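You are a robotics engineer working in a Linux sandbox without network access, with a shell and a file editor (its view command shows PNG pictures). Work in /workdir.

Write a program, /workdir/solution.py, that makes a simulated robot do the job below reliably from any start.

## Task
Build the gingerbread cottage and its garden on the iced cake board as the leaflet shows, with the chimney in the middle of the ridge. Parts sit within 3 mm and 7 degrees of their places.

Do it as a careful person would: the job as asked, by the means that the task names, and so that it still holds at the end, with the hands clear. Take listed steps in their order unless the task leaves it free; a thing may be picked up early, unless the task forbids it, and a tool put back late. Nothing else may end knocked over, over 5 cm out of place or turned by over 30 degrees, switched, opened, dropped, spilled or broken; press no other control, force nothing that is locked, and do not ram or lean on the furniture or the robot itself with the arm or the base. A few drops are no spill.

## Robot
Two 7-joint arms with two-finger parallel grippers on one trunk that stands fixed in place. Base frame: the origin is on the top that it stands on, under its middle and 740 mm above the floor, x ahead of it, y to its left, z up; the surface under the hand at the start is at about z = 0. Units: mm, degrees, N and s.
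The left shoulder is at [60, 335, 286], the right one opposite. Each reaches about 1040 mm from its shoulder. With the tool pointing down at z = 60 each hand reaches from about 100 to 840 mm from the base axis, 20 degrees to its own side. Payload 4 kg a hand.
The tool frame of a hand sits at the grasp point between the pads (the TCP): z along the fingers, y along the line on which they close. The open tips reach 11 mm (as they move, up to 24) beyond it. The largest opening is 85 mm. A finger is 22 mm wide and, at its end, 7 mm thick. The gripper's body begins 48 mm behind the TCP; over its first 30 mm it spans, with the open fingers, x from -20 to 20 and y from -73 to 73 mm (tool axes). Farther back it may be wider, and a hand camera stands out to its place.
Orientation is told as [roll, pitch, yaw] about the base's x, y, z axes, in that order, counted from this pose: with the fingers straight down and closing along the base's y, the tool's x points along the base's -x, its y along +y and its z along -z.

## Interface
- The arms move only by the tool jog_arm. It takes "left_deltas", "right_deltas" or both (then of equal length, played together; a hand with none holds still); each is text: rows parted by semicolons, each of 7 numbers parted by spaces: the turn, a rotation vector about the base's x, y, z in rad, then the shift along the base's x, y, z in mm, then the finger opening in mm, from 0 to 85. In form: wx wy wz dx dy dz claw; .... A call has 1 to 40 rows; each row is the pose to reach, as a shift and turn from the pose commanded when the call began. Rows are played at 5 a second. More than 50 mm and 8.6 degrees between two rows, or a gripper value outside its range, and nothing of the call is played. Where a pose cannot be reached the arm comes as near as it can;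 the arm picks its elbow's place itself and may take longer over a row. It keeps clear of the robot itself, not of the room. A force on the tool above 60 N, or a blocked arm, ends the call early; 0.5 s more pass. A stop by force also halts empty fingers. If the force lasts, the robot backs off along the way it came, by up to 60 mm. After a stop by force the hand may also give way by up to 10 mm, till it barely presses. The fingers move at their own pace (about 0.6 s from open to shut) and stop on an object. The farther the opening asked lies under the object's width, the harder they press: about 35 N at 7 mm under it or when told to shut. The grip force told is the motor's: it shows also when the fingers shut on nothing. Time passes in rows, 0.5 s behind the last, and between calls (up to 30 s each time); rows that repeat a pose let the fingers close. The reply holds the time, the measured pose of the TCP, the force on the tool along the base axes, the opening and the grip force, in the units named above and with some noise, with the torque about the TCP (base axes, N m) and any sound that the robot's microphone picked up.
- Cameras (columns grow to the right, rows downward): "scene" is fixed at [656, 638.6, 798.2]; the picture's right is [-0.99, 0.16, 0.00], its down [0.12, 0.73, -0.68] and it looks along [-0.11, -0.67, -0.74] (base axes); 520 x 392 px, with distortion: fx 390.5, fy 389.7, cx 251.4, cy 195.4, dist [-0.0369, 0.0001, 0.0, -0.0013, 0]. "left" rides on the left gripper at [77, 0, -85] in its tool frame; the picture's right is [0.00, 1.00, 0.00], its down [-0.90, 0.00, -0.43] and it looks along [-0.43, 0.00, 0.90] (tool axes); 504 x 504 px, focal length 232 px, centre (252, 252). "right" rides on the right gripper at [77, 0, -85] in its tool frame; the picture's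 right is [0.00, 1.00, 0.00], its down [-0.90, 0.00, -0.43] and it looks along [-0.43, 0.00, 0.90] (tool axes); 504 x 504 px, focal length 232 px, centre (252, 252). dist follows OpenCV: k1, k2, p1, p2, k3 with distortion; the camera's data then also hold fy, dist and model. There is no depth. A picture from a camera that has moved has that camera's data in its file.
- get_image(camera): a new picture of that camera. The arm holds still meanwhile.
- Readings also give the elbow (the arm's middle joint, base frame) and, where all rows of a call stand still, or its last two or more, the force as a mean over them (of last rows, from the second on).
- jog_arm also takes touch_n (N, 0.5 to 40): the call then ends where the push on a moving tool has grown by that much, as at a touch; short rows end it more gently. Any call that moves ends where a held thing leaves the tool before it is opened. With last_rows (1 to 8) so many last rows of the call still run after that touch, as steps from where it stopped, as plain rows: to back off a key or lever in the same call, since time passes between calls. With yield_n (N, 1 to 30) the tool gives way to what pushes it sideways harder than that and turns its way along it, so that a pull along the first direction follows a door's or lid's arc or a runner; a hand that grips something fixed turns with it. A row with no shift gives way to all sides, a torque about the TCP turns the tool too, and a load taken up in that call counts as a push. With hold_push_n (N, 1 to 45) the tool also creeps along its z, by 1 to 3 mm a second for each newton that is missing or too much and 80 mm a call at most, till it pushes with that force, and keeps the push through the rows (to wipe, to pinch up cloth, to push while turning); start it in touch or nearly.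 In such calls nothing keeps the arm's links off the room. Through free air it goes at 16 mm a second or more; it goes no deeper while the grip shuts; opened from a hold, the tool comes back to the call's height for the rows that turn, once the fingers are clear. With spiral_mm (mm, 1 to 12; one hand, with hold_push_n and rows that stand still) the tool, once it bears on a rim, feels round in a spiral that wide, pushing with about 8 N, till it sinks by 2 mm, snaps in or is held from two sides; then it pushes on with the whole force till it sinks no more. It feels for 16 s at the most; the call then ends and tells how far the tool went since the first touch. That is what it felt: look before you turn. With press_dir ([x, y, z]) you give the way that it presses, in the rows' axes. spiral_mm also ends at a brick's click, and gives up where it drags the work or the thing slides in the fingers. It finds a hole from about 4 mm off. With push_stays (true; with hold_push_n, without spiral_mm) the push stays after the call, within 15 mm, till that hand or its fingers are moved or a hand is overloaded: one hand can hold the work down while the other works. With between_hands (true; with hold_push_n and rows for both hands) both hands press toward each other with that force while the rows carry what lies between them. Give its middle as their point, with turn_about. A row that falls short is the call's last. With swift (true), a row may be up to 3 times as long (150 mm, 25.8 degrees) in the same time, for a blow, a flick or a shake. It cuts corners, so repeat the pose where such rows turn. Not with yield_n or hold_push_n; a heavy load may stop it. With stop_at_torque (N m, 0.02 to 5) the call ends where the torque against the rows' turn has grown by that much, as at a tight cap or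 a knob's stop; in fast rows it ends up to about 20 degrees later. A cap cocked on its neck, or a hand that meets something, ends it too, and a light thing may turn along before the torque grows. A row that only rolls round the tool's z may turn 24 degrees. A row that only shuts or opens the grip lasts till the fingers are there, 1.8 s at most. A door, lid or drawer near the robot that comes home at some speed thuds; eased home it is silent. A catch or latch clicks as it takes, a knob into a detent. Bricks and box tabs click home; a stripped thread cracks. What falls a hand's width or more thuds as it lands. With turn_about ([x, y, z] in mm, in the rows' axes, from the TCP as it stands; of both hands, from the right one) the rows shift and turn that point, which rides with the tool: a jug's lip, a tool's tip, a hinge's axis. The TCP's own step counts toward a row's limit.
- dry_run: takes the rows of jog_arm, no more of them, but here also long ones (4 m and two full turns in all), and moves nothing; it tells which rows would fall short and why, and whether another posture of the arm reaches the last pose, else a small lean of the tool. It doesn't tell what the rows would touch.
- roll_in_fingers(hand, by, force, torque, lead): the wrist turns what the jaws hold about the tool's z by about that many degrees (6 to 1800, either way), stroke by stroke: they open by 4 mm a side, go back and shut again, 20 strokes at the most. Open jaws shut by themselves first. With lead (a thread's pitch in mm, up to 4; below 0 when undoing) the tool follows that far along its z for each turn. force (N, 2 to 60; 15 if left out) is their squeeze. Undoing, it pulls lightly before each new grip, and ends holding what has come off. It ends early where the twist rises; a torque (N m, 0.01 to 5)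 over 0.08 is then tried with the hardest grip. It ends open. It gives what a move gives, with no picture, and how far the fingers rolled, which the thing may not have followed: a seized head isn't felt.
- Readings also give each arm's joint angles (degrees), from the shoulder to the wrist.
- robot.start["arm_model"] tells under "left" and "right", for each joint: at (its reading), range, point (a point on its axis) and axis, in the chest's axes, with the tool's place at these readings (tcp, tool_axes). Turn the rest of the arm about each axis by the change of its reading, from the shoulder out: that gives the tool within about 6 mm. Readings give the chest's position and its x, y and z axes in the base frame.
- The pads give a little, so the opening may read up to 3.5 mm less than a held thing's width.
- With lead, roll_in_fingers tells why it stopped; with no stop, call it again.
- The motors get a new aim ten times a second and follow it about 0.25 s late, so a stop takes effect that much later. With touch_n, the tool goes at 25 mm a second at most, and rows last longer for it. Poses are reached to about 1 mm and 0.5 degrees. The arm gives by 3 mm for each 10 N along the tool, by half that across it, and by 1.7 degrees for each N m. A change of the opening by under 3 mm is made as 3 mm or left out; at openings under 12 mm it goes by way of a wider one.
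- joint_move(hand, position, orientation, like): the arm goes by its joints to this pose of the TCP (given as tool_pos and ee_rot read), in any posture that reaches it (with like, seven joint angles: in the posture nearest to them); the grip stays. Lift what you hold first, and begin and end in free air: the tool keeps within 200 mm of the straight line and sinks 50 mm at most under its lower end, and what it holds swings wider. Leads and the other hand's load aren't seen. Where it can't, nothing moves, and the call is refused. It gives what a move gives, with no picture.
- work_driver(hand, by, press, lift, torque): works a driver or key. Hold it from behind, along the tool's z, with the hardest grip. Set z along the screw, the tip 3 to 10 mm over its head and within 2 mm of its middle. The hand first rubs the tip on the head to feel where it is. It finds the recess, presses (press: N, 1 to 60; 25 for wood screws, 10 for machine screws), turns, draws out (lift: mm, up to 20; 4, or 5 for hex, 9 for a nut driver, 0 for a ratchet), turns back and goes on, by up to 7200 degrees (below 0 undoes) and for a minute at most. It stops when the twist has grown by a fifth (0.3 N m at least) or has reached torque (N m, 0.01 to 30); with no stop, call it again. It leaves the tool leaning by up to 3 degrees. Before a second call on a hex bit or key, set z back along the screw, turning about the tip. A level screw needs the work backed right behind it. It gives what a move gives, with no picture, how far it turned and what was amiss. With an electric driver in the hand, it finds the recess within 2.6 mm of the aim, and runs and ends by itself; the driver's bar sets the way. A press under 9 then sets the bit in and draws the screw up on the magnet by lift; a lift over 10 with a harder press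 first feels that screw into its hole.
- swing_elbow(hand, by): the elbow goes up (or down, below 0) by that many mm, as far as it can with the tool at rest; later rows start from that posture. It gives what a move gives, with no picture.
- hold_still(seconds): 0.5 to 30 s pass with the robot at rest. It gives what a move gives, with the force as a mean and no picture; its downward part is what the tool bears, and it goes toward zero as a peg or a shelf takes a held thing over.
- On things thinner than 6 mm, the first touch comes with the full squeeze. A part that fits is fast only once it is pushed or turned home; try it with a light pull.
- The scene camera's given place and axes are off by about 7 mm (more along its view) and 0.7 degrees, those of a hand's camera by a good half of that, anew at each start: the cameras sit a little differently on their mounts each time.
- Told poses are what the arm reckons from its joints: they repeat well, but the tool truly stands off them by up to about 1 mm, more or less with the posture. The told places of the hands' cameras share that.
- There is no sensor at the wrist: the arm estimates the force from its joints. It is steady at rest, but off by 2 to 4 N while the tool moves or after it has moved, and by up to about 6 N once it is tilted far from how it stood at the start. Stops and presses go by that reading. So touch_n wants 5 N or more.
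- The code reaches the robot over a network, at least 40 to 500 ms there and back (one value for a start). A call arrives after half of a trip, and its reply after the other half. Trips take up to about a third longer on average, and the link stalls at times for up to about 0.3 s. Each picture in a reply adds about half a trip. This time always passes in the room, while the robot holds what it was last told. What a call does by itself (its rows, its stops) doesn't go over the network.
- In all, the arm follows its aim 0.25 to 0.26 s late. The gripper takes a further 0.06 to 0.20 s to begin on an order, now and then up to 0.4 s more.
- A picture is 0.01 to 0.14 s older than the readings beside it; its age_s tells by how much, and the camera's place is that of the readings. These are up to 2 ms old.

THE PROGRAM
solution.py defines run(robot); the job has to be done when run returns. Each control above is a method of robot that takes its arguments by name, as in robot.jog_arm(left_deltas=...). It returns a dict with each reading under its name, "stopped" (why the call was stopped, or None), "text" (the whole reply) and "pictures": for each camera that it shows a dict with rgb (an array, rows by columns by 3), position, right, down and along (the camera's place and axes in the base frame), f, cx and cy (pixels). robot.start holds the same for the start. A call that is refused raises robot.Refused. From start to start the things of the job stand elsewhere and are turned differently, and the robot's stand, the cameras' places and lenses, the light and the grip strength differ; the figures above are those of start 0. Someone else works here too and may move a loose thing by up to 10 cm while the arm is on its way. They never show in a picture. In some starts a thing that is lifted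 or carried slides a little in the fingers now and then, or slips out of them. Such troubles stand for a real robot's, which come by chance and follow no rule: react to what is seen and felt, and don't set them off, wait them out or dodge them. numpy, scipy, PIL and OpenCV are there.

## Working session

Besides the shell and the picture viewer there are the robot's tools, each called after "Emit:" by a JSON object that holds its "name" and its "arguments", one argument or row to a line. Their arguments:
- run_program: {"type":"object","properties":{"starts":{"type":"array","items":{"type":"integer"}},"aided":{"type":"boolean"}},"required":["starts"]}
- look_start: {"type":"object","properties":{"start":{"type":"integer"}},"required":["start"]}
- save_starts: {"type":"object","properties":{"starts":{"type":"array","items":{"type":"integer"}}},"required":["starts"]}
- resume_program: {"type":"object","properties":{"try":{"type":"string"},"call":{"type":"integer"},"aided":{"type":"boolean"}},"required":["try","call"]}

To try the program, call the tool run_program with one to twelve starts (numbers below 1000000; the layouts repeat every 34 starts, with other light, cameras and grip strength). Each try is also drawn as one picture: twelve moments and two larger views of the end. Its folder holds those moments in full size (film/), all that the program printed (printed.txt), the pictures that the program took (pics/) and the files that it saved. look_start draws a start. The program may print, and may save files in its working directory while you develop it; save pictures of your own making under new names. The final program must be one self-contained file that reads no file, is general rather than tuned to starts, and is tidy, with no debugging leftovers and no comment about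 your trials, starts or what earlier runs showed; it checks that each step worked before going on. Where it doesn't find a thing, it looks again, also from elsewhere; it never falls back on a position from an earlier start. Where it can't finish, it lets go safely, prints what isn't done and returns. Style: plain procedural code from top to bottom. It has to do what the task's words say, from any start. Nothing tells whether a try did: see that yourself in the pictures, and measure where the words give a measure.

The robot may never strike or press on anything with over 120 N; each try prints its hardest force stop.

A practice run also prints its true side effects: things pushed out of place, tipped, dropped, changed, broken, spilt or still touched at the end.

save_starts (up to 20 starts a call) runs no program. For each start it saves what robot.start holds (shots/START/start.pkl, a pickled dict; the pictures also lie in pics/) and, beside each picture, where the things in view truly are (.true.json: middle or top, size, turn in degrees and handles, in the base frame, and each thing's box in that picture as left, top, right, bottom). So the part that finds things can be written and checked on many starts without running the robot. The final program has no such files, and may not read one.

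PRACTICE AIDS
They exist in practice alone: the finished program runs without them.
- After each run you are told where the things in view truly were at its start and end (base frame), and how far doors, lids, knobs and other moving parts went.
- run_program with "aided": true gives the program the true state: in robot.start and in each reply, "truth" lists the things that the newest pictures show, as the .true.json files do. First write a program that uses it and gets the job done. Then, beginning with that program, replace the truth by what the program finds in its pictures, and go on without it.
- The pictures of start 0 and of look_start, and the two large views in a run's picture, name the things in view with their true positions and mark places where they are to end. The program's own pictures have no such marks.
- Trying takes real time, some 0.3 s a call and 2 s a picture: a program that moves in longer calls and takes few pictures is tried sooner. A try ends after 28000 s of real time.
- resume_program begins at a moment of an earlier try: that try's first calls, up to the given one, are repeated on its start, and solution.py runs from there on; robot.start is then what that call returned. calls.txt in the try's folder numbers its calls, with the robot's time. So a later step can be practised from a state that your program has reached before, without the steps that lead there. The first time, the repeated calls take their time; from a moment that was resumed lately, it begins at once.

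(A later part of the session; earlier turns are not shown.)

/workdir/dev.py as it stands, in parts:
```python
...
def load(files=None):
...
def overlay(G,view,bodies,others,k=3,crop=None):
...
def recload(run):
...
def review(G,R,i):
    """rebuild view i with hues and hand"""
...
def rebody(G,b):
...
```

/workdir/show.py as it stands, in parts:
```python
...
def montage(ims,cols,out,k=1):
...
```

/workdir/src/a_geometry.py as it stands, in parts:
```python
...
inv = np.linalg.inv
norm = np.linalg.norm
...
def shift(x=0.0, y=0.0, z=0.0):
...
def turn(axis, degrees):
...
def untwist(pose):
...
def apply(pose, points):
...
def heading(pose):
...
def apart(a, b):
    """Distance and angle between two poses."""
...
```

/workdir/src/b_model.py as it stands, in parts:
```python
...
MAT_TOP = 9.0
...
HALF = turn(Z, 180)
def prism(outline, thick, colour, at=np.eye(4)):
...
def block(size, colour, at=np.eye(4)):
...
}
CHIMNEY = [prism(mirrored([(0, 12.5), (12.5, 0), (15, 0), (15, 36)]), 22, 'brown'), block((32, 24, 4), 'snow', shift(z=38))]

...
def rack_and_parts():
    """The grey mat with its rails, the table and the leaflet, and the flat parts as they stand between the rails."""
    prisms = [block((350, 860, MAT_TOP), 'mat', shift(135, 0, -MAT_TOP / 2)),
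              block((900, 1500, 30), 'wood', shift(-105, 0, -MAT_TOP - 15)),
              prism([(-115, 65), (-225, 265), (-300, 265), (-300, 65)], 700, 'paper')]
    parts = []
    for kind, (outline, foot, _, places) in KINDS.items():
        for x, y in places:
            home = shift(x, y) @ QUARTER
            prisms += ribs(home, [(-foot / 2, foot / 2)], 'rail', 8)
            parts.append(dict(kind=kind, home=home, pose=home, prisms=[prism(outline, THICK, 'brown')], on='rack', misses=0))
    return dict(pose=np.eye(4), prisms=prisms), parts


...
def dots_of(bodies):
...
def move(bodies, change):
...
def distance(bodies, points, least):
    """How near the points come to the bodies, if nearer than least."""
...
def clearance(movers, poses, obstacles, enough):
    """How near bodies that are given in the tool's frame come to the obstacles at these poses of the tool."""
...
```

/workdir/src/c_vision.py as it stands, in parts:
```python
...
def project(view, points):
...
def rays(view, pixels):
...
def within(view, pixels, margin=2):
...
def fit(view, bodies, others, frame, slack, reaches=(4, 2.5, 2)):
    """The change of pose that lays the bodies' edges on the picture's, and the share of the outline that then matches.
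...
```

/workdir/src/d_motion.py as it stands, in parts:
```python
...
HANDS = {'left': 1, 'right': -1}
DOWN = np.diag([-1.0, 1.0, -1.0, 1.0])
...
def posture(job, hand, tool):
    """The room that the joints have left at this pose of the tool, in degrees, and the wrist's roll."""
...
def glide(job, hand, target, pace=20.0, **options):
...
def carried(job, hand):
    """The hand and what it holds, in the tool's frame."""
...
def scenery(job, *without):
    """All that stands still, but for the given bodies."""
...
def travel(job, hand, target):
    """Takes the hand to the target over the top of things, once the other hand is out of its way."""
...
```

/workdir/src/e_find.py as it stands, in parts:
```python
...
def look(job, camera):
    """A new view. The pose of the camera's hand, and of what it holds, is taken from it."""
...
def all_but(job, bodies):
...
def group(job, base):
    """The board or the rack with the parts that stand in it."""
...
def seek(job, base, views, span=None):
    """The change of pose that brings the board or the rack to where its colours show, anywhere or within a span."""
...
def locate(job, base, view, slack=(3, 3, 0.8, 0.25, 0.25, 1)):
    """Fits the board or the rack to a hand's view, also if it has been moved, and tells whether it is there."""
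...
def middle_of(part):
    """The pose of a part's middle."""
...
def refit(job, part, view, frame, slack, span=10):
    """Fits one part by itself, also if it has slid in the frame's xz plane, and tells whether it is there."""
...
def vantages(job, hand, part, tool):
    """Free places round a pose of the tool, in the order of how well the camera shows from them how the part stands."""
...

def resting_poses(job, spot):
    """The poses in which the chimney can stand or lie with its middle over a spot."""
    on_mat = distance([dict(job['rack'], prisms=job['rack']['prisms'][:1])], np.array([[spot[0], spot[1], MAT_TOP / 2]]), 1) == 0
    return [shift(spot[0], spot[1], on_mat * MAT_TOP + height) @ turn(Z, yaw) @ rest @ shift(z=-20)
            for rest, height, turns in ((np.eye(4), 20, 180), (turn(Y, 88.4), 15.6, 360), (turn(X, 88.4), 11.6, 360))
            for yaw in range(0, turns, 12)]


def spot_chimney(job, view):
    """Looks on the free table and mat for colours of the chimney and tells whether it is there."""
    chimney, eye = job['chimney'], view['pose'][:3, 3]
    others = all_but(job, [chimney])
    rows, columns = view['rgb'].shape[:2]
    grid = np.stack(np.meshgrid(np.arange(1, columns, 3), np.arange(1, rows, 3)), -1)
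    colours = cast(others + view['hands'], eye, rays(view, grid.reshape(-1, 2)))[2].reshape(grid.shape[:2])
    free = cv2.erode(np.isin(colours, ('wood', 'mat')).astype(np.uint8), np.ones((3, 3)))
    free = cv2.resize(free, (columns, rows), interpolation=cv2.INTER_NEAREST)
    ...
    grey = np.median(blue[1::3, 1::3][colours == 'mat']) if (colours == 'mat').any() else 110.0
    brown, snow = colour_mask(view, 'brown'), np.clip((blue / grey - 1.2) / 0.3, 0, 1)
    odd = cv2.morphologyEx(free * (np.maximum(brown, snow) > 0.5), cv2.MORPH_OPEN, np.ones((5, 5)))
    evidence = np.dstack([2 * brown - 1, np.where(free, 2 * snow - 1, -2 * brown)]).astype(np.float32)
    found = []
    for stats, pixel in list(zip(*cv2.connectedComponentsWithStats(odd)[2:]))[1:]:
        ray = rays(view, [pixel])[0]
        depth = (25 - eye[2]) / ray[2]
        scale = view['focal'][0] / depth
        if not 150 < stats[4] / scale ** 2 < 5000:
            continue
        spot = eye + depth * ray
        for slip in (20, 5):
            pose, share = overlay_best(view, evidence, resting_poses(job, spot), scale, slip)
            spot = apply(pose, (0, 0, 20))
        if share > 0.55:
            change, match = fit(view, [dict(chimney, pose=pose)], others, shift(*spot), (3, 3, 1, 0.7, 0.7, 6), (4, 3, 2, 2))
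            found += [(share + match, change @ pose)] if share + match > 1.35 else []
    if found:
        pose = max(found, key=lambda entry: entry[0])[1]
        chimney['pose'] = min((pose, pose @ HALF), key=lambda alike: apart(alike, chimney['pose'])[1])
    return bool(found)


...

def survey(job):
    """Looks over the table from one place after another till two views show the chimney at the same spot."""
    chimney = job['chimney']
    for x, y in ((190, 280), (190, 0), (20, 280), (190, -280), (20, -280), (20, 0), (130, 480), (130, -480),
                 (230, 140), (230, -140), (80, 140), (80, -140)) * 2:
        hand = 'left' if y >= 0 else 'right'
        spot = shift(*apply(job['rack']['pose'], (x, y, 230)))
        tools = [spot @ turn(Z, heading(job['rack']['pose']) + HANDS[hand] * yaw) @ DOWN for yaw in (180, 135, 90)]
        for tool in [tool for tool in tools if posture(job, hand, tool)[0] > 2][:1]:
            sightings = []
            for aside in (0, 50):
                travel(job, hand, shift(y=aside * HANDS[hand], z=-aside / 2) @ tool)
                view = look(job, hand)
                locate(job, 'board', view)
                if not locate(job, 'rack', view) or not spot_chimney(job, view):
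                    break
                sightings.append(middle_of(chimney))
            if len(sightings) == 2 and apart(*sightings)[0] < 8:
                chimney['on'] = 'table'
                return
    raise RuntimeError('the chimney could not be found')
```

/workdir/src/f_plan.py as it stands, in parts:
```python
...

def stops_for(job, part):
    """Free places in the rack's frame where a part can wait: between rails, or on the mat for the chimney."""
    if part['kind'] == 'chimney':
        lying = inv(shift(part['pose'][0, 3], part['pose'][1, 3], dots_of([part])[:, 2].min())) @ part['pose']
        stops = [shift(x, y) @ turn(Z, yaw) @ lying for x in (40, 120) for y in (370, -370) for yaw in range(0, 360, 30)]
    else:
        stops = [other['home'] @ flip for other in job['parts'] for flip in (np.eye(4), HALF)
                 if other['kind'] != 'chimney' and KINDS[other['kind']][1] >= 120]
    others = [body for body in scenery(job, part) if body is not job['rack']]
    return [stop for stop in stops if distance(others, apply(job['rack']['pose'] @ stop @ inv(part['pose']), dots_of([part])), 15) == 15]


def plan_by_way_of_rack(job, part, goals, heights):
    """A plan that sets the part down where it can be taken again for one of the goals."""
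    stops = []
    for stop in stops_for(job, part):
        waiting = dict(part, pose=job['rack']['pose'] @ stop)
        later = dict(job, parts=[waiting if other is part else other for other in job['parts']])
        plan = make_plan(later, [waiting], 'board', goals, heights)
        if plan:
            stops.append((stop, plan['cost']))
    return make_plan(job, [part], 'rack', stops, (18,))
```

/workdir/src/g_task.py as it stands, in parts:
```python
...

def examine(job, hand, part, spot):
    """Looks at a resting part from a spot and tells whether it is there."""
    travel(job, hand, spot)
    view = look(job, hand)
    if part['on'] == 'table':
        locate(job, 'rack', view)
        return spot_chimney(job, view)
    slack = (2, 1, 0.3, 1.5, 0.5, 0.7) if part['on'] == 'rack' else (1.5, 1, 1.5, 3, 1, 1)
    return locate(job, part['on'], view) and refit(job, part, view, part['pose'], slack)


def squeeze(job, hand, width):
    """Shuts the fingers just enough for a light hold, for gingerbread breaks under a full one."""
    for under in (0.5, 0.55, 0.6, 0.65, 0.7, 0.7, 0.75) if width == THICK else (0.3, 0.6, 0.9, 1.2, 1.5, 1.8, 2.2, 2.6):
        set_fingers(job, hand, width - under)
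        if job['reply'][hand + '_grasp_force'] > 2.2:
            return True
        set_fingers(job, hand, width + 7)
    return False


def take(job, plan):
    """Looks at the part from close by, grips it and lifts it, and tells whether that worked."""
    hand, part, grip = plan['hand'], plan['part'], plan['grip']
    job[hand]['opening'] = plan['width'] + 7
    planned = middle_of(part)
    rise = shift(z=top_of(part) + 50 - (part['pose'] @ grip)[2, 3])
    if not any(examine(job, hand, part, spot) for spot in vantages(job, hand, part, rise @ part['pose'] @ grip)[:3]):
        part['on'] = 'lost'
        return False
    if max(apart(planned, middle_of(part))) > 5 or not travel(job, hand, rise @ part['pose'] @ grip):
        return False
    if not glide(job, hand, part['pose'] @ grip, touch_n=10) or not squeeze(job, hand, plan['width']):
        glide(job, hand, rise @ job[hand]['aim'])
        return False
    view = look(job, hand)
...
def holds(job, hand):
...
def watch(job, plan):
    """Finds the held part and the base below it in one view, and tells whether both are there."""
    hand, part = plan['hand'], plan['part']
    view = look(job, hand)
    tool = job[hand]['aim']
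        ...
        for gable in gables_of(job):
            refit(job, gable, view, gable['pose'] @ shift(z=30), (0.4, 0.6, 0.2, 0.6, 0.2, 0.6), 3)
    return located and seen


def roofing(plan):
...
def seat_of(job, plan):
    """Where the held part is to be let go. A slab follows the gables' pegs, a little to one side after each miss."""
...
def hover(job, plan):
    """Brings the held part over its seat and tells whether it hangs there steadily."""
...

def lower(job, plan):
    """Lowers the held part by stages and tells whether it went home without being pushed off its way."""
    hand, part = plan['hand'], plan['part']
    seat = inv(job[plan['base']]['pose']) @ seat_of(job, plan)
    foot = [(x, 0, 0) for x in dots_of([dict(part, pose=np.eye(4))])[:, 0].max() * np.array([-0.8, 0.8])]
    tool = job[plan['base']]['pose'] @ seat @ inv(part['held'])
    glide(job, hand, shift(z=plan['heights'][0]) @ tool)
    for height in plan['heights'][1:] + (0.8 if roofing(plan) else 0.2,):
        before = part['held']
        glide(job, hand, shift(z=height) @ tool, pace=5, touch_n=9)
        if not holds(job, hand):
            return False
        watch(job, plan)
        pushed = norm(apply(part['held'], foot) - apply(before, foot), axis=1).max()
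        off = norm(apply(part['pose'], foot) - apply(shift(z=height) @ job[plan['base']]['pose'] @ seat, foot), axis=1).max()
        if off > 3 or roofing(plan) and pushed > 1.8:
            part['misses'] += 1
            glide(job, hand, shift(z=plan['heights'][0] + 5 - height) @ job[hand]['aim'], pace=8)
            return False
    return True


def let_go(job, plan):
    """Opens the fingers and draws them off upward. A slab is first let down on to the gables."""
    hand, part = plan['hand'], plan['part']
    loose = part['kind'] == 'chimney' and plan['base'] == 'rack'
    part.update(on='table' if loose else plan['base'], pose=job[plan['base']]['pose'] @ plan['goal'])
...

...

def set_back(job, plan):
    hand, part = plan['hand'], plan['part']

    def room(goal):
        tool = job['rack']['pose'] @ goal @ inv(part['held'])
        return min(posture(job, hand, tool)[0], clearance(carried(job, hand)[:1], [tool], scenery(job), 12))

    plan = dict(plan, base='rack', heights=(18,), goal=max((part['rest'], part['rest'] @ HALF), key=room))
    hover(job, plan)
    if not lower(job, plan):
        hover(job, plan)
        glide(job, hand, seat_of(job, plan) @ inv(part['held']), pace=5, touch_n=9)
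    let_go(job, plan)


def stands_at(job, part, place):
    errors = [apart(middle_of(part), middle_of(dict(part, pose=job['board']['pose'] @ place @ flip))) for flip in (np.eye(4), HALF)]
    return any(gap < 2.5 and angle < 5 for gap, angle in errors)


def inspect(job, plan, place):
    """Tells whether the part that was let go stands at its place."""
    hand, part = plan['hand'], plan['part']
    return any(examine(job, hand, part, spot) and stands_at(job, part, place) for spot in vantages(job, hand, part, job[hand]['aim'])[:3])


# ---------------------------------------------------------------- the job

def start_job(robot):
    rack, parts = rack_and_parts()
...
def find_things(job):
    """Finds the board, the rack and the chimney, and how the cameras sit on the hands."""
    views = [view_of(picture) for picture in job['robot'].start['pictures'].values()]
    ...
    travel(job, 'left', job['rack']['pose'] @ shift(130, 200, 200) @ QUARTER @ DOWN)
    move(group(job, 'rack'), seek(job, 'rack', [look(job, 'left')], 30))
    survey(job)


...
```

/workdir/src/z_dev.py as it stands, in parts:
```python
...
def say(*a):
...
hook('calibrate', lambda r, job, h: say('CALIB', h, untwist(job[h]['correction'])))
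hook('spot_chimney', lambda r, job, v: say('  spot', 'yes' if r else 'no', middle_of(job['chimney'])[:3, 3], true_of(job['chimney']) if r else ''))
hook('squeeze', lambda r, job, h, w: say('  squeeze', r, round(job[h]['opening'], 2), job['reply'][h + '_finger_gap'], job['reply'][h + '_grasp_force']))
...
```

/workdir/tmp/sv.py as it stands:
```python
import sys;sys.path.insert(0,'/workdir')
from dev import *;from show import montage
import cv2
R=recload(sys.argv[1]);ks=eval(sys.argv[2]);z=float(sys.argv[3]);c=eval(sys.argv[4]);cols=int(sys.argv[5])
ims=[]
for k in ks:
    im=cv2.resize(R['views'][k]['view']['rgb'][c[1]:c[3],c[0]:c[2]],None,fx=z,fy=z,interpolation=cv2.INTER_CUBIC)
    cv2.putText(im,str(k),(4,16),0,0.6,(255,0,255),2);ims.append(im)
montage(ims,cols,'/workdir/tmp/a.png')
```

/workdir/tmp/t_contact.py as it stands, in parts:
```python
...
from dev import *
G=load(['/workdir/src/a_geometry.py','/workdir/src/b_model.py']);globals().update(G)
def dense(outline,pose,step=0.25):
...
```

```bash
cd /workdir && grep -E "CALIB|SEARCH" runs/014_start8/log.txt; sed -n '1,16p' runs/014_start8/log.txt | sed 's/  */ /g'| grep fit; awk '$1>=145 && $1<=163' runs/014_start8/log.txt | sed 's/  */ /g' | cut -c1-170; python3 tmp/sv.py runs/014_start8 "[9,10,11,12,15,16]" 0.8 "(0,0,504,504)" 3
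```

```text
3   SEARCH [451.  24.] 44
3   SEARCH [363. 116.] -48
11 CALIB right [ 1.1   2.45 -2.49  0.46 -0.26  0.13]
21 CALIB left [-3.98  2.92 -2.17  0.01  0.17 -0.04]
24   SEARCH [369. 108.] -46
166   SEARCH [455.95  24.26] 43
174   SEARCH [456.33  24.18] 43
176   SEARCH [456.27  24.04] 44
5 fit 0 v 1 board m 0.87 [ 1.48 -7.04 -3.38 -0.21 -0.12 -0.23] 
7 fit 1 v 2 board m 0.93 [-0.17 0.94 -3.58 0.02 0.59 -0.03] 
9 fit 2 v 3 board m 0.94 [ 0.56 -0.04 -2.61 0.45 0.2 0.03] 
11 fit 3 v 4 board m 0.90 [ 0.81 -0.39 -2.33 0.57 -0.28 -0.07] 
15 fit 4 v 5 board m 0.91 [-1.72 4.93 -3.08 0.42 -0.17 -0.4 ] 
17 fit 5 v 6 board m 0.93 [-0.93 -4.92 -3.19 0.41 -0.13 0.06] 
19 fit 6 v 7 board m 0.93 [ 4.91 -1.37 -3.23 0.5 -0.18 0.01] 
21 fit 7 v 8 board m 0.85 [ 2.2 3.71 -3.37 0.33 0.2 -0.03] 
26 fit 8 v 10 board m 0.96 [ 0.37 -0.18 0.18 0.24 -0.12 0.12] 
26 fit 9 v 10 rack m 0.93 [-2.61 4.56 0.29 -0.02 0.05 -0.52] 
145 fit 100 v 49 board m 0.79 [ 0.9 0.13 0.01 0.22 -0.04 -0.1 ] 
145 fit 101 v 49 window gable m 0.93 [-0.23 0.08 0.01 -0. -0.07 0.01] true-est [-0.2 -0.8 -0.3] yaw 0 tilt 0
145 watch True slid [-0.35 -0.08 -0.01 -0. 0.07 -0.01] off [-1.63 -0.49 65.97 0.09 0.03 0.16] aside 0.0 true-est [-0.2 -0.8 -0.3] yaw 0 tilt 0 F 4.1
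145 HOVER True
148 fit 102 v 50 board m 0.77 [-0.25 -0.42 -0.19 0.29 -0.16 -0. ] 
148 fit 103 v 50 window gable m 0.90 [ 0.05 0.07 0.1 0.07 -0.03 0. ] true-est [-0.7 -0.4 0.6] yaw 0 tilt 0
148 watch True slid [-0.35 -0.03 -0.1 0.07 0.1 -0.01] off [ 0.54 1.04 50.18 0.09 0.19 0.18] aside 0.0 true-est [-0.7 -0.4 0.6] yaw 0 tilt 0 F 4.0
150 fit 104 v 51 board m 0.78 [-0.17 0.1 -0.08 0.35 -0.21 -0.03] 
150 fit 105 v 51 window gable m 0.90 [-0.06 0.01 0.08 0.28 -0.05 0.11] true-est [ 0.2 -0.8 -0.2] yaw 0 tilt 0
150 watch True slid [-0.51 0.44 -0.18 0.35 0.16 -0.12] off [ 0.37 0.83 20.72 0.31 0.31 -0.43] aside 0.0 true-est [ 0.2 -0.8 -0.2] yaw 0 tilt 0 F 4.0
152 fit 106 v 52 board m 0.78 [ 0.3 -0.16 -0.48 0.38 -0.18 0. ] 
152 fit 107 v 52 window gable m 0.92 [ 0.15 -0.01 0.12 -0.45 -0.02 -0.08] true-est [-0.5 -0.2 -0.1] yaw 0 tilt 0
152 watch True slid [-0.39 -0.31 -0.3 -0.1 0.17 -0.04] off [-0.13 0.55 -0.02 -0.16 0.32 0.17] aside 0.0 true-est [-0.5 -0.2 -0.1] yaw 0 tilt 0 F 4.2
152 LOWER True
154 PUT True
156 fit 108 v 53 board m 0.80 [ 0.02 0.19 0.72 0.4 -0.07 0.07] 
156 fit 109 v 53 window gable m 0.86 [ 0.31 1.27 -2.48 0.15 -0.08 -0. ] true-est [-0.5 -0.8 1.1] yaw -0 tilt 0
156 stands False [ 0.23 1.12 -2.48 0.15 -0.08 -0. ] true-est [-0.5 -0.8 1.1] yaw -0 tilt 0
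158 fit 110 v 54 board m 0.66 [ 0.2 0.43 0.98 0.73 0. -0.04] 
158 fit 111 v 54 window gable m 0.79 [ 0.29 -0.96 -1.03 -0.23 -0.41 0.19] true-est [-0.7 -0.2 1.4] yaw -1 tilt 0
158 stands False [ 0.12 0.38 -3.52 -0.08 -0.49 0.19] true-est [-0.7 -0.2 1.4] yaw -1 tilt 0
160 fit 112 v 55 board m 0.69 [-0.44 -1.01 0.79 0.7 0.02 -0.01] 
160 fit 113 v 55 window gable m 0.84 [-0.59 -0.78 0.29 -0.71 0.3 -0.24] true-est [-0. 0.9 1.4] yaw -0 tilt 0
160 stands False [-0.18 0.3 -3.24 -0.78 -0.2 -0.06] true-est [-0. 0.9 1.4] yaw -0 tilt 0
160 INSPECT False
160 PLAN window gable ('left', 'board', 'tilt 0 w 7.0 cost 2') t 442.9 real 496
162 fit 114 v 56 board m 0.77 [-0.36 0.6 0.65 0.35 0.03 0.08] 
162 fit 115 v 56 window gable m 0.75 [1.38 1.62 0.47 0.6 0.33 0.26] true-est [-1.3 -1.1 1.6] yaw -1 tilt 0
```

View /workdir/tmp/a.png

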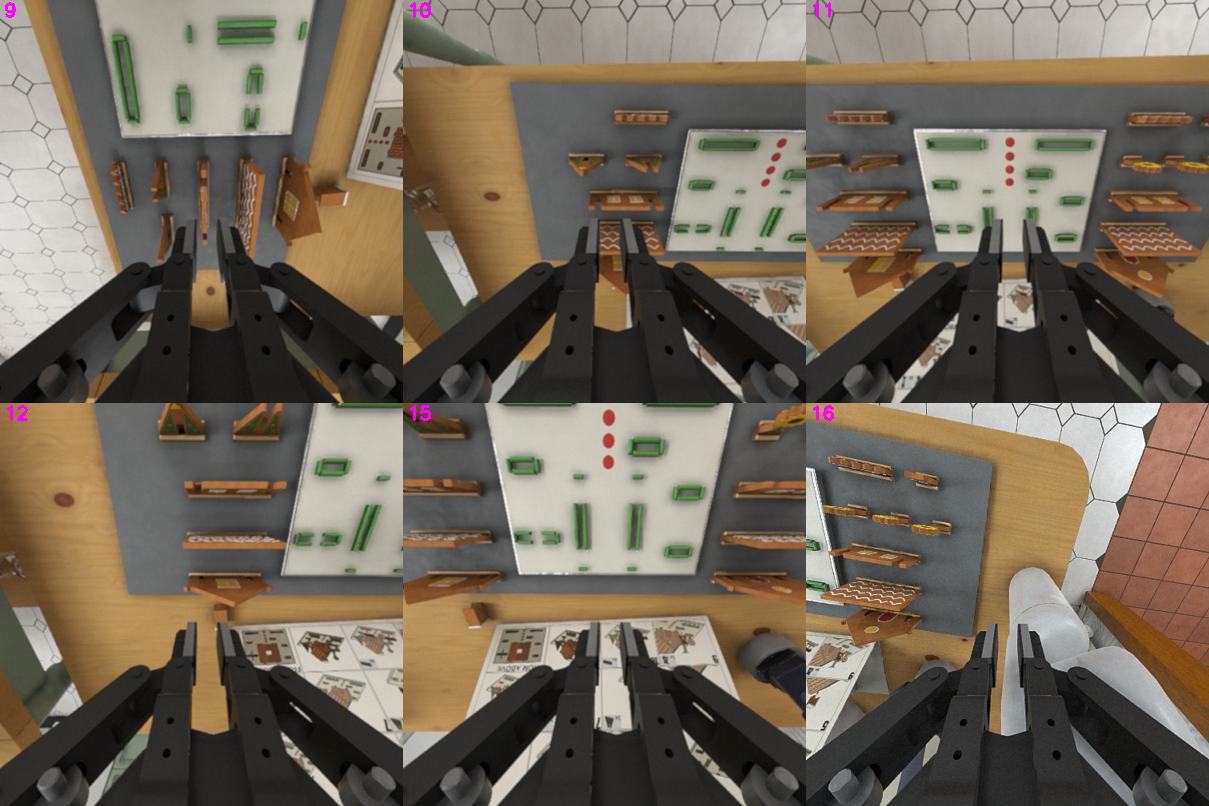

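```bash
cd /workdir && cat > tmp/t_tilt.py <<'E'
import sys;sys.path.insert(0,'/workdir')
from dev import *;from show import montage
G=load();globals().update(G);np.set_printoptions(precision=2,suppress=True,linewidth=200)
ims=[]
for run in sys.argv[1:]:
    R=recload(run);out=[]
    for i in range(1,10):
        V=R['views'][i];v=review(G,R,i);B=[rebody(G,b) for b in V['bodies']];b=B[1]
        T=[t for t in V['truth'] if 'board' in t['name']][0]
        b['pose']=shift(*T['centre'][:2],23)@turn(Z,T['yaw'])
        c,m=fit(v,[b],[x for x in B if x is not b],b['pose'],(6,6,4,1,1,2),(8,5,3,2,2))
        if m>0.7 and i<9: out.append(untwist(inv(b['pose'])@c@b['pose']))
    out=np.array(out);print(run,T['yaw'],len(out),out[:4].mean(0)[3:5],out[4:].mean(0)[3:5])
    i=[k for k,V in enumerate(R['views']) if V['cam']=='left' and k>8][0];v=review(G,R,i);B=[rebody(G,b) for b in R['views'][i+2]['bodies']]
    im=cv2.cvtColor(cv2.imread(run+'/film/00_0s.png'),cv2.COLOR_BGR2RGB)
    v=review(G,R,0);im=v['rgb'].copy();rack=B[0];s=rack['prisms'][2]
    for a,b in zip(apply(rack['pose'],s['starts']),apply(rack['pose'],s['ends'])):
        p,d=project(v,np.linspace(a,b,30))
        for q,e in zip(p,d):
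            if e>50 and within(v,q): cv2.circle(im,tuple(q.astype(int)),1,(255,0,255),-1)
    ims.append(cv2.resize(im,None,fx=0.8,fy=0.8))
montage(ims,4,'tmp/a.png')
E
python3 tmp/t_tilt.py runs/013_start* runs/014_start*
```

```text
runs/013_start0 -93.0 8 [ 0.   -0.08] [ 0.06 -0.05]
runs/013_start10 90.0 8 [0.41 0.26] [ 0.27 -0.12]
runs/013_start3 89.0 7 [0.04 0.01] [ 0.26 -0.21]
runs/013_start4 90.0 8 [0.11 0.32] [0.13 0.03]
runs/013_start5 -170.0 8 [0.05 0.12] [ 0.01 -0.03]
runs/013_start7 90.0 8 [0.06 0.03] [ 0.02 -0.14]
runs/014_start1 2.0 8 [ 0.18 -0.08] [ 0.16 -0.07]
runs/014_start8 44.0 8 [0.2 0.1] [ 0.41 -0.07]
```

View /workdir/tmp/a.png

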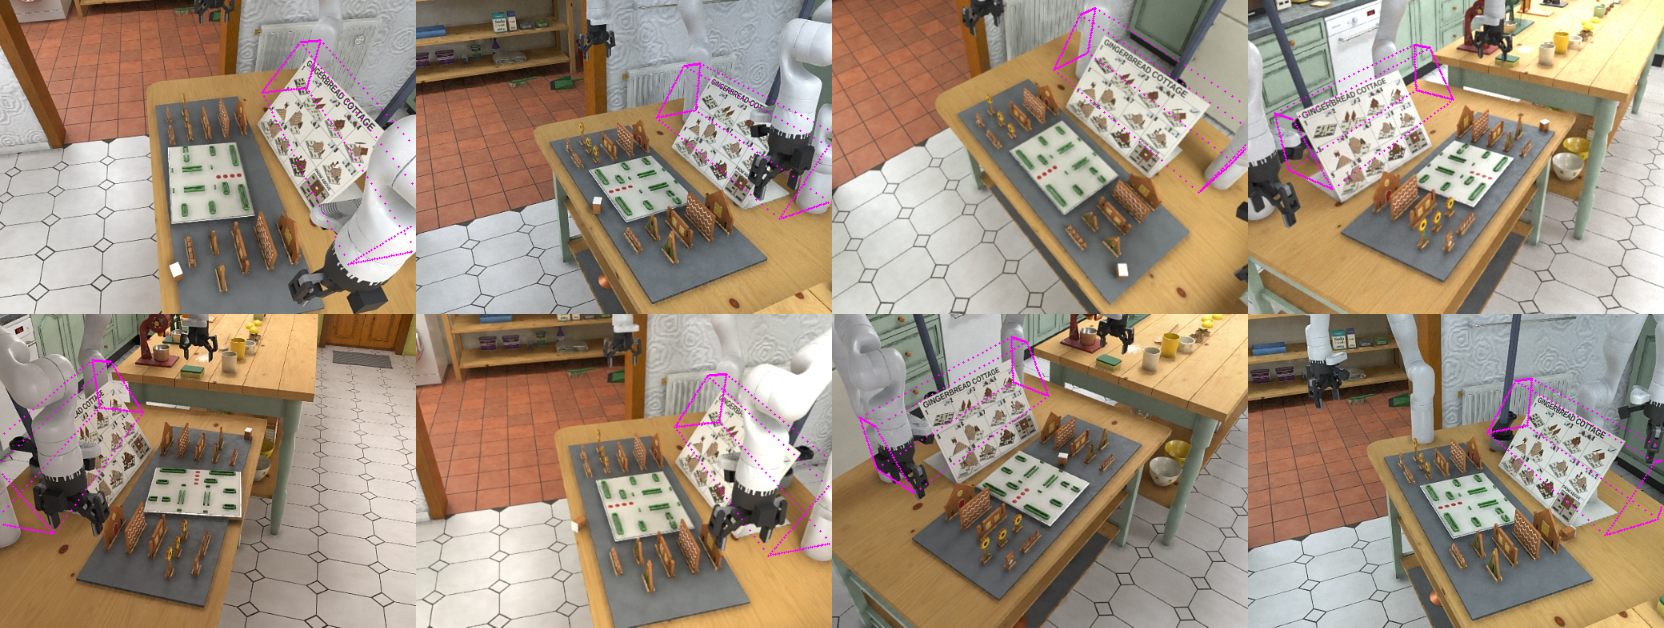

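```bash
cd /workdir && cat > tmp/t_c8.py <<'E'
import sys;sys.path.insert(0,'/workdir')
from dev import *;from show import montage
G=load();globals().update(G);np.set_printoptions(precision=1,suppress=True,linewidth=200)
R=recload('runs/014_start8');v=review(G,R,15);rack=R['views'][16]['bodies'][0]['pose']
for px in [(100,277),(385,267)]:
    r=rays(v,[px])[0];e=v['pose'][:3,3];print(apply(inv(rack),e+r*(0-e[2])/r[2]))
T=[t for t in R['views'][15]['truth'] if 'chim' in t['name']][0];print(T,apply(inv(rack),T['centre']))
ims=[]
for i,V in enumerate(R['views']):
    if V['cam']=='scene':continue
    v=review(G,R,i);p,d=project(v,np.array(T['centre']))
    if d>0 and within(v,p,20) and p[1]<300 and d<330:
        B=[rebody(G,b) for b in V['bodies'] if b['name']!='chimney']
        best=None
        for rest in (turn(Y,88.4),turn(Y,-88.4)):
            ch=dict(kind='chimney',prisms=CHIMNEY,pose=shift(T['centre'][0],T['centre'][1],15.6)@turn(Z,T['yaw'])@rest@shift(z=-20))
            c,m=fit(v,[ch],B,shift(*T['centre']),(3,3,1,.7,.7,6),(4,3,2,2));move([ch],c)
            if not best or m>best[0]:best=(m,ch)
        print(i,int(d),round(best[0],2),end=' | ');x,y=p.astype(int);x=min(max(x,45),459);y=max(y,45)
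        im=overlay(G,v,[best[1]],B,3,(x-45,y-45,x+45,y+45));cv2.putText(im,str(i),(4,16),0,0.6,(255,0,255),2);ims.append(im)
montage(ims[:12],6,'tmp/a.png')
E
python3 tmp/t_c8.py
```

```text
[-107.4  252.8   -8.3]
[ -86.4 -211.    -9.3]
{'name': 'gingerbread chimney', 'centre': [498.0, 338.0, 16.0], 'size': [32.0, 24.0, 40.0], 'yaw': 139.0, 'tilt': 88, 'foot_top_z': [-1.0, 32.0]} [-75.7 247.2   7.6]
6 266 0.65 | 9 306 0.77 | 29 313 0.66 | 30 221 0.74 | 47 232 0.9 | 48 201 0.83 | 64 189 0.84 | 
```

View /workdir/tmp/a.png

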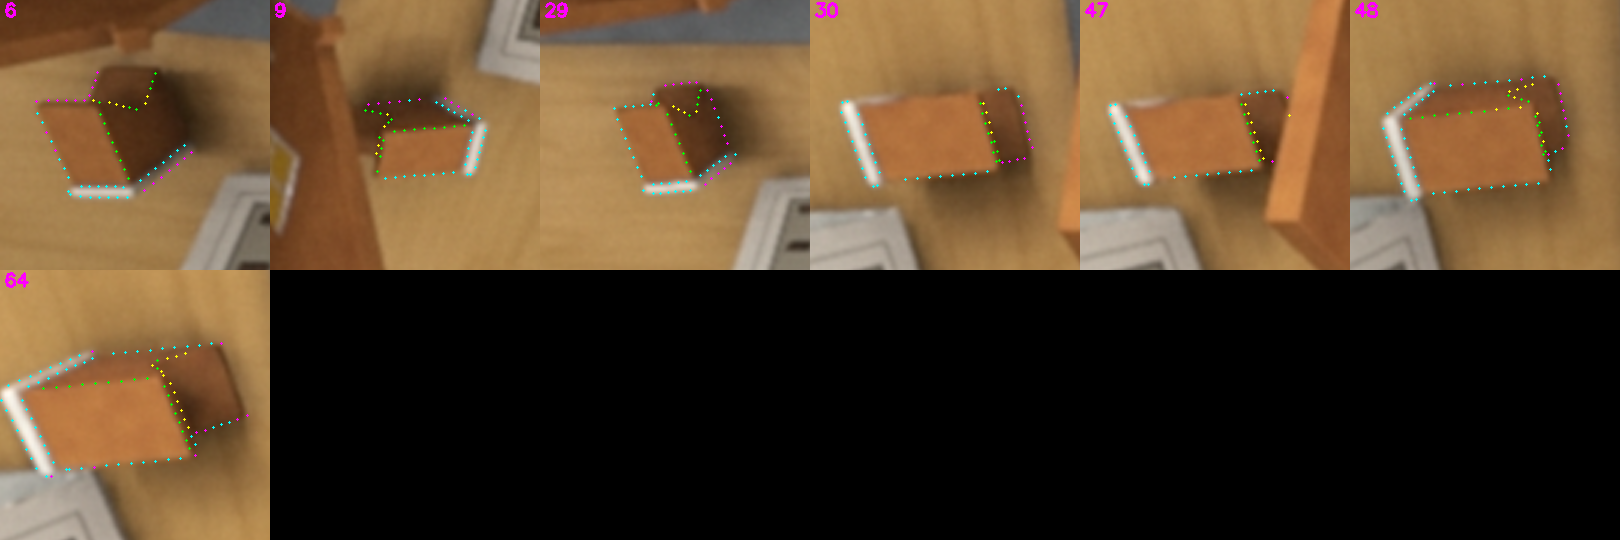

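```bash
cd /workdir && python3 - <<'E'
s=open('src/b_model.py').read()
s=s.replace("""              prism([(-115, 65), (-225, 265), (-300, 265), (-300, 65)], 700, 'paper')]""",
"""              block((200, 470, 1), 'paper', shift(-195, 0, -MAT_TOP)),
              prism([(-115, 65), (-225, 265), (-300, 265), (-300, 65)], 700, 'paper')]""")
s=s.replace("block((32, 24, 4), 'snow', shift(z=38))","block((31.5, 23.5, 4), 'snow', shift(z=38))")
open('src/b_model.py','w').write(s)

s=open('src/e_find.py').read()
s=s.replace('''def resting_poses(job, spot):
    """The poses in which the chimney can stand or lie with its middle over a spot."""
    on_mat = distance([dict(job['rack'], prisms=job['rack']['prisms'][:1])], np.array([[spot[0], spot[1], MAT_TOP / 2]]), 1) == 0
    return [shift(spot[0], spot[1], on_mat * MAT_TOP + height)''','''def beyond_mat(job, spot):
    return distance([dict(job['rack'], prisms=job['rack']['prisms'][:1])], np.array([[spot[0], spot[1], MAT_TOP / 2]]), 500)


def resting_poses(job, spot):
    """The poses in which the chimney can stand or lie with its middle over a spot."""
    floor = 0.0 if beyond_mat(job, spot) else MAT_TOP
    return [shift(spot[0], spot[1], floor + height)''')
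s=s.replace("def spot_chimney(job, view):","def spot_chimney(job, view, likeness=1.3):")
s=s.replace('''        scale = view['focal'][0] / depth
        if not 150 < stats[4] / scale ** 2 < 5000:
            continue
        spot = eye + depth * ray
''','''        scale, spot = view['focal'][0] / depth, eye + depth * ray
        if not 150 < stats[4] / scale ** 2 < 5000 or beyond_mat(job, spot) > 160:
            continue
''')
s=s.replace("if share > 0.55:","if share > 0.45:").replace("if share + match > 1.35 else []","if share + match > likeness else []")
old=s[s.index("def survey(job):"):]
new='''def examine(job, hand, part, spot):
    """Looks at a resting part from a spot and tells whether it is there."""
    travel(job, hand, spot)
    view = look(job, hand)
    if part['on'] == 'table':
        locate(job, 'rack', view)
        return spot_chimney(job, view)
    slack = (2, 1, 0.3, 1.5, 0.5, 0.7) if part['on'] == 'rack' else (1.5, 1, 1, 3, 1, 1)
    return locate(job, part['on'], view) and refit(job, part, view, part['pose'], slack)


def overhead(job, hand, point):
    """A pose of the tool at a point that the arm reaches with ease, with the camera towards the middle if it can be."""
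    tools = [shift(*point) @ turn(Z, heading(job['rack']['pose']) + HANDS[hand] * yaw) @ DOWN for yaw in (90, 135, 180, 45)]
    return next((tool for tool in tools if posture(job, hand, tool)[0] > 10), None)


def survey(job):
    """Looks over the table from one place after another, and closely at whatever may be the chimney."""
    chimney = job['chimney']
    for x, y in [(x, y) for x in (130, 230, 30) for y in (330, 140, 480, -330, -140, -480)]:
        hand = 'left' if y > 0 else 'right'
        tool = overhead(job, hand, apply(job['rack']['pose'], (x, y, 220)))
        if tool is None:
            continue
        travel(job, hand, tool)
        view = look(job, hand)
        locate(job, 'board', view)
        if locate(job, 'rack', view) and spot_chimney(job, view, 0.85):
            chimney['on'], tool = 'table', overhead(job, hand, middle_of(chimney)[:3, 3] + 90 * Z)
            if tool is not None and examine(job, hand, chimney, vantages(job, hand, chimney, tool)[0]):
                return
            chimney['on'] = 'lost'
    raise RuntimeError('the chimney could not be found')
'''
s=s.replace(old,new)
open('src/e_find.py','w').write(s)

s=open('src/g_task.py').read()
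s=s.replace(s[s.index("def examine(job"):s.index("def squeeze(")],"")
s=s.replace("""            refit(job, gable, view, gable['pose'] @ shift(z=30), (0.4, 0.6, 0.2, 0.6, 0.2, 0.6), 3)
""","""            change, match = fit(view, [gable], all_but(job, [gable]), gable['pose'] @ shift(z=30), (0.4, 0.6, 0.2, 0.6, 0.2, 0.6))
            move([gable] if match > 0.45 else [], change)
""")
s=s.replace(s[s.index("def lower(job, plan):"):s.index("def let_go(")],'''def lower(job, plan):
    """Lowers the held part by stages and tells whether it went home without being pushed off its way.

    A slab that has found the pegs is drawn to the middle of its play in the last stage."""
    hand, part, base = plan['hand'], plan['part'], job[plan['base']]
    foot = [(x, 0, 0) for x in dots_of([dict(part, pose=np.eye(4))])[:, 0].max() * np.array([-0.8, 0.8])]
    stages = [shift(z=height) @ inv(base['pose']) @ seat_of(job, plan) for height in plan['heights']]
    stages.append(shift(z=0.6 if roofing(plan) else 0.2) @ plan['goal'])
    tools = [base['pose'] @ stage @ inv(part['held']) for stage in stages]
    glide(job, hand, tools[0])
    for stage, tool in zip(stages[1:], tools[1:]):
        before = part['held']
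        glide(job, hand, tool, pace=5, touch_n=9)
        if not holds(job, hand):
            return False
        watch(job, plan)
        pushed = norm(apply(part['held'], foot) - apply(before, foot), axis=1).max()
        off = norm(apply(part['pose'], foot) - apply(base['pose'] @ stage, foot), axis=1).max()
        if off > 3.2 or pushed > 1.8 and roofing(plan) and tool is tools[1]:
            part['misses'] += 1
            glide(job, hand, shift(z=tools[0][2, 3] + 5 - job[hand]['aim'][2, 3]) @ job[hand]['aim'], pace=8)
            return False
    return True


''')
s=s.replace(s[s.index("def set_back(job, plan):"):s.index("def inspect(")],'''def set_back(job, plan):
    """Sets the held part down where it rested, or else at another free place."""
    hand, part = plan['hand'], plan['part']

    def room(goal):
        tool = job['rack']['pose'] @ goal @ inv(part['held'])
        return min(posture(job, hand, tool)[0], clearance(carried(job, hand)[:1], [tool, shift(z=25) @ tool], scenery(job), 6))

    stops = stops_for(job, dict(part, pose=job[plan['base']]['pose'] @ plan['goal']))
    plan = dict(plan, base='rack', heights=(18,), goal=max([part['rest']] + stops, key=room))
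    hover(job, plan)
    if not lower(job, plan):
        hover(job, plan)
        glide(job, hand, seat_of(job, plan) @ inv(part['held']), pace=5, touch_n=9)
    let_go(job, plan)


def stands_at(job, part, place):
    """Whether the part is at its place. It cannot have sunk into what bears it, though it may seem so."""
    found = middle_of(part)
    for flip in (np.eye(4), HALF):
        wanted = middle_of(dict(part, pose=job['board']['pose'] @ place @ flip))
        x, y, z = found[:3, 3] - wanted[:3, 3]
        if norm((x, y, max(z, 0))) < 3 and apart(found, wanted)[1] < 5:
            return True
    return False


''')
s=s.replace("""    move(group(job, 'rack'), seek(job, 'rack', [look(job, 'left')], 30))
    survey(job)
""","""    view = look(job, 'left')
    move(group(job, 'rack'), seek(job, 'rack', [view], 30))
    if not locate(job, 'rack', view):
        raise RuntimeError('the parts could not be found')
""").replace("Finds the board, the rack and the chimney, and how","Finds the board and the rack, and how")
open('src/g_task.py','w').write(s)
s=open('src/z_dev.py').read()
s=s.replace("lambda r, job, v: say('  spot'","lambda r, job, v, *a: say('  spot'")
open('src/z_dev.py','w').write(s)
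s=open('src/f_plan.py').read()
print(s[s.index("def stops_for"):s.index("def plan_by")])
E
./build.sh
```

```text
def stops_for(job, part):
    """Free places in the rack's frame where a part can wait: between rails, or on the mat for the chimney."""
    if part['kind'] == 'chimney':
        lying = inv(shift(part['pose'][0, 3], part['pose'][1, 3], dots_of([part])[:, 2].min())) @ part['pose']
        stops = [shift(x, y) @ turn(Z, yaw) @ lying for x in (40, 120) for y in (370, -370) for yaw in range(0, 360, 30)]
    else:
        stops = [other['home'] @ flip for other in job['parts'] for flip in (np.eye(4), HALF)
                 if other['kind'] != 'chimney' and KINDS[other['kind']][1] >= 120]
    others = [body for body in scenery(job, part) if body is not job['rack']]
    return [stop for stop in stops if distance(others, apply(job['rack']['pose'] @ stop @ inv(part['pose']), dots_of([part])), 15) == 15]



1226 solution.py
```

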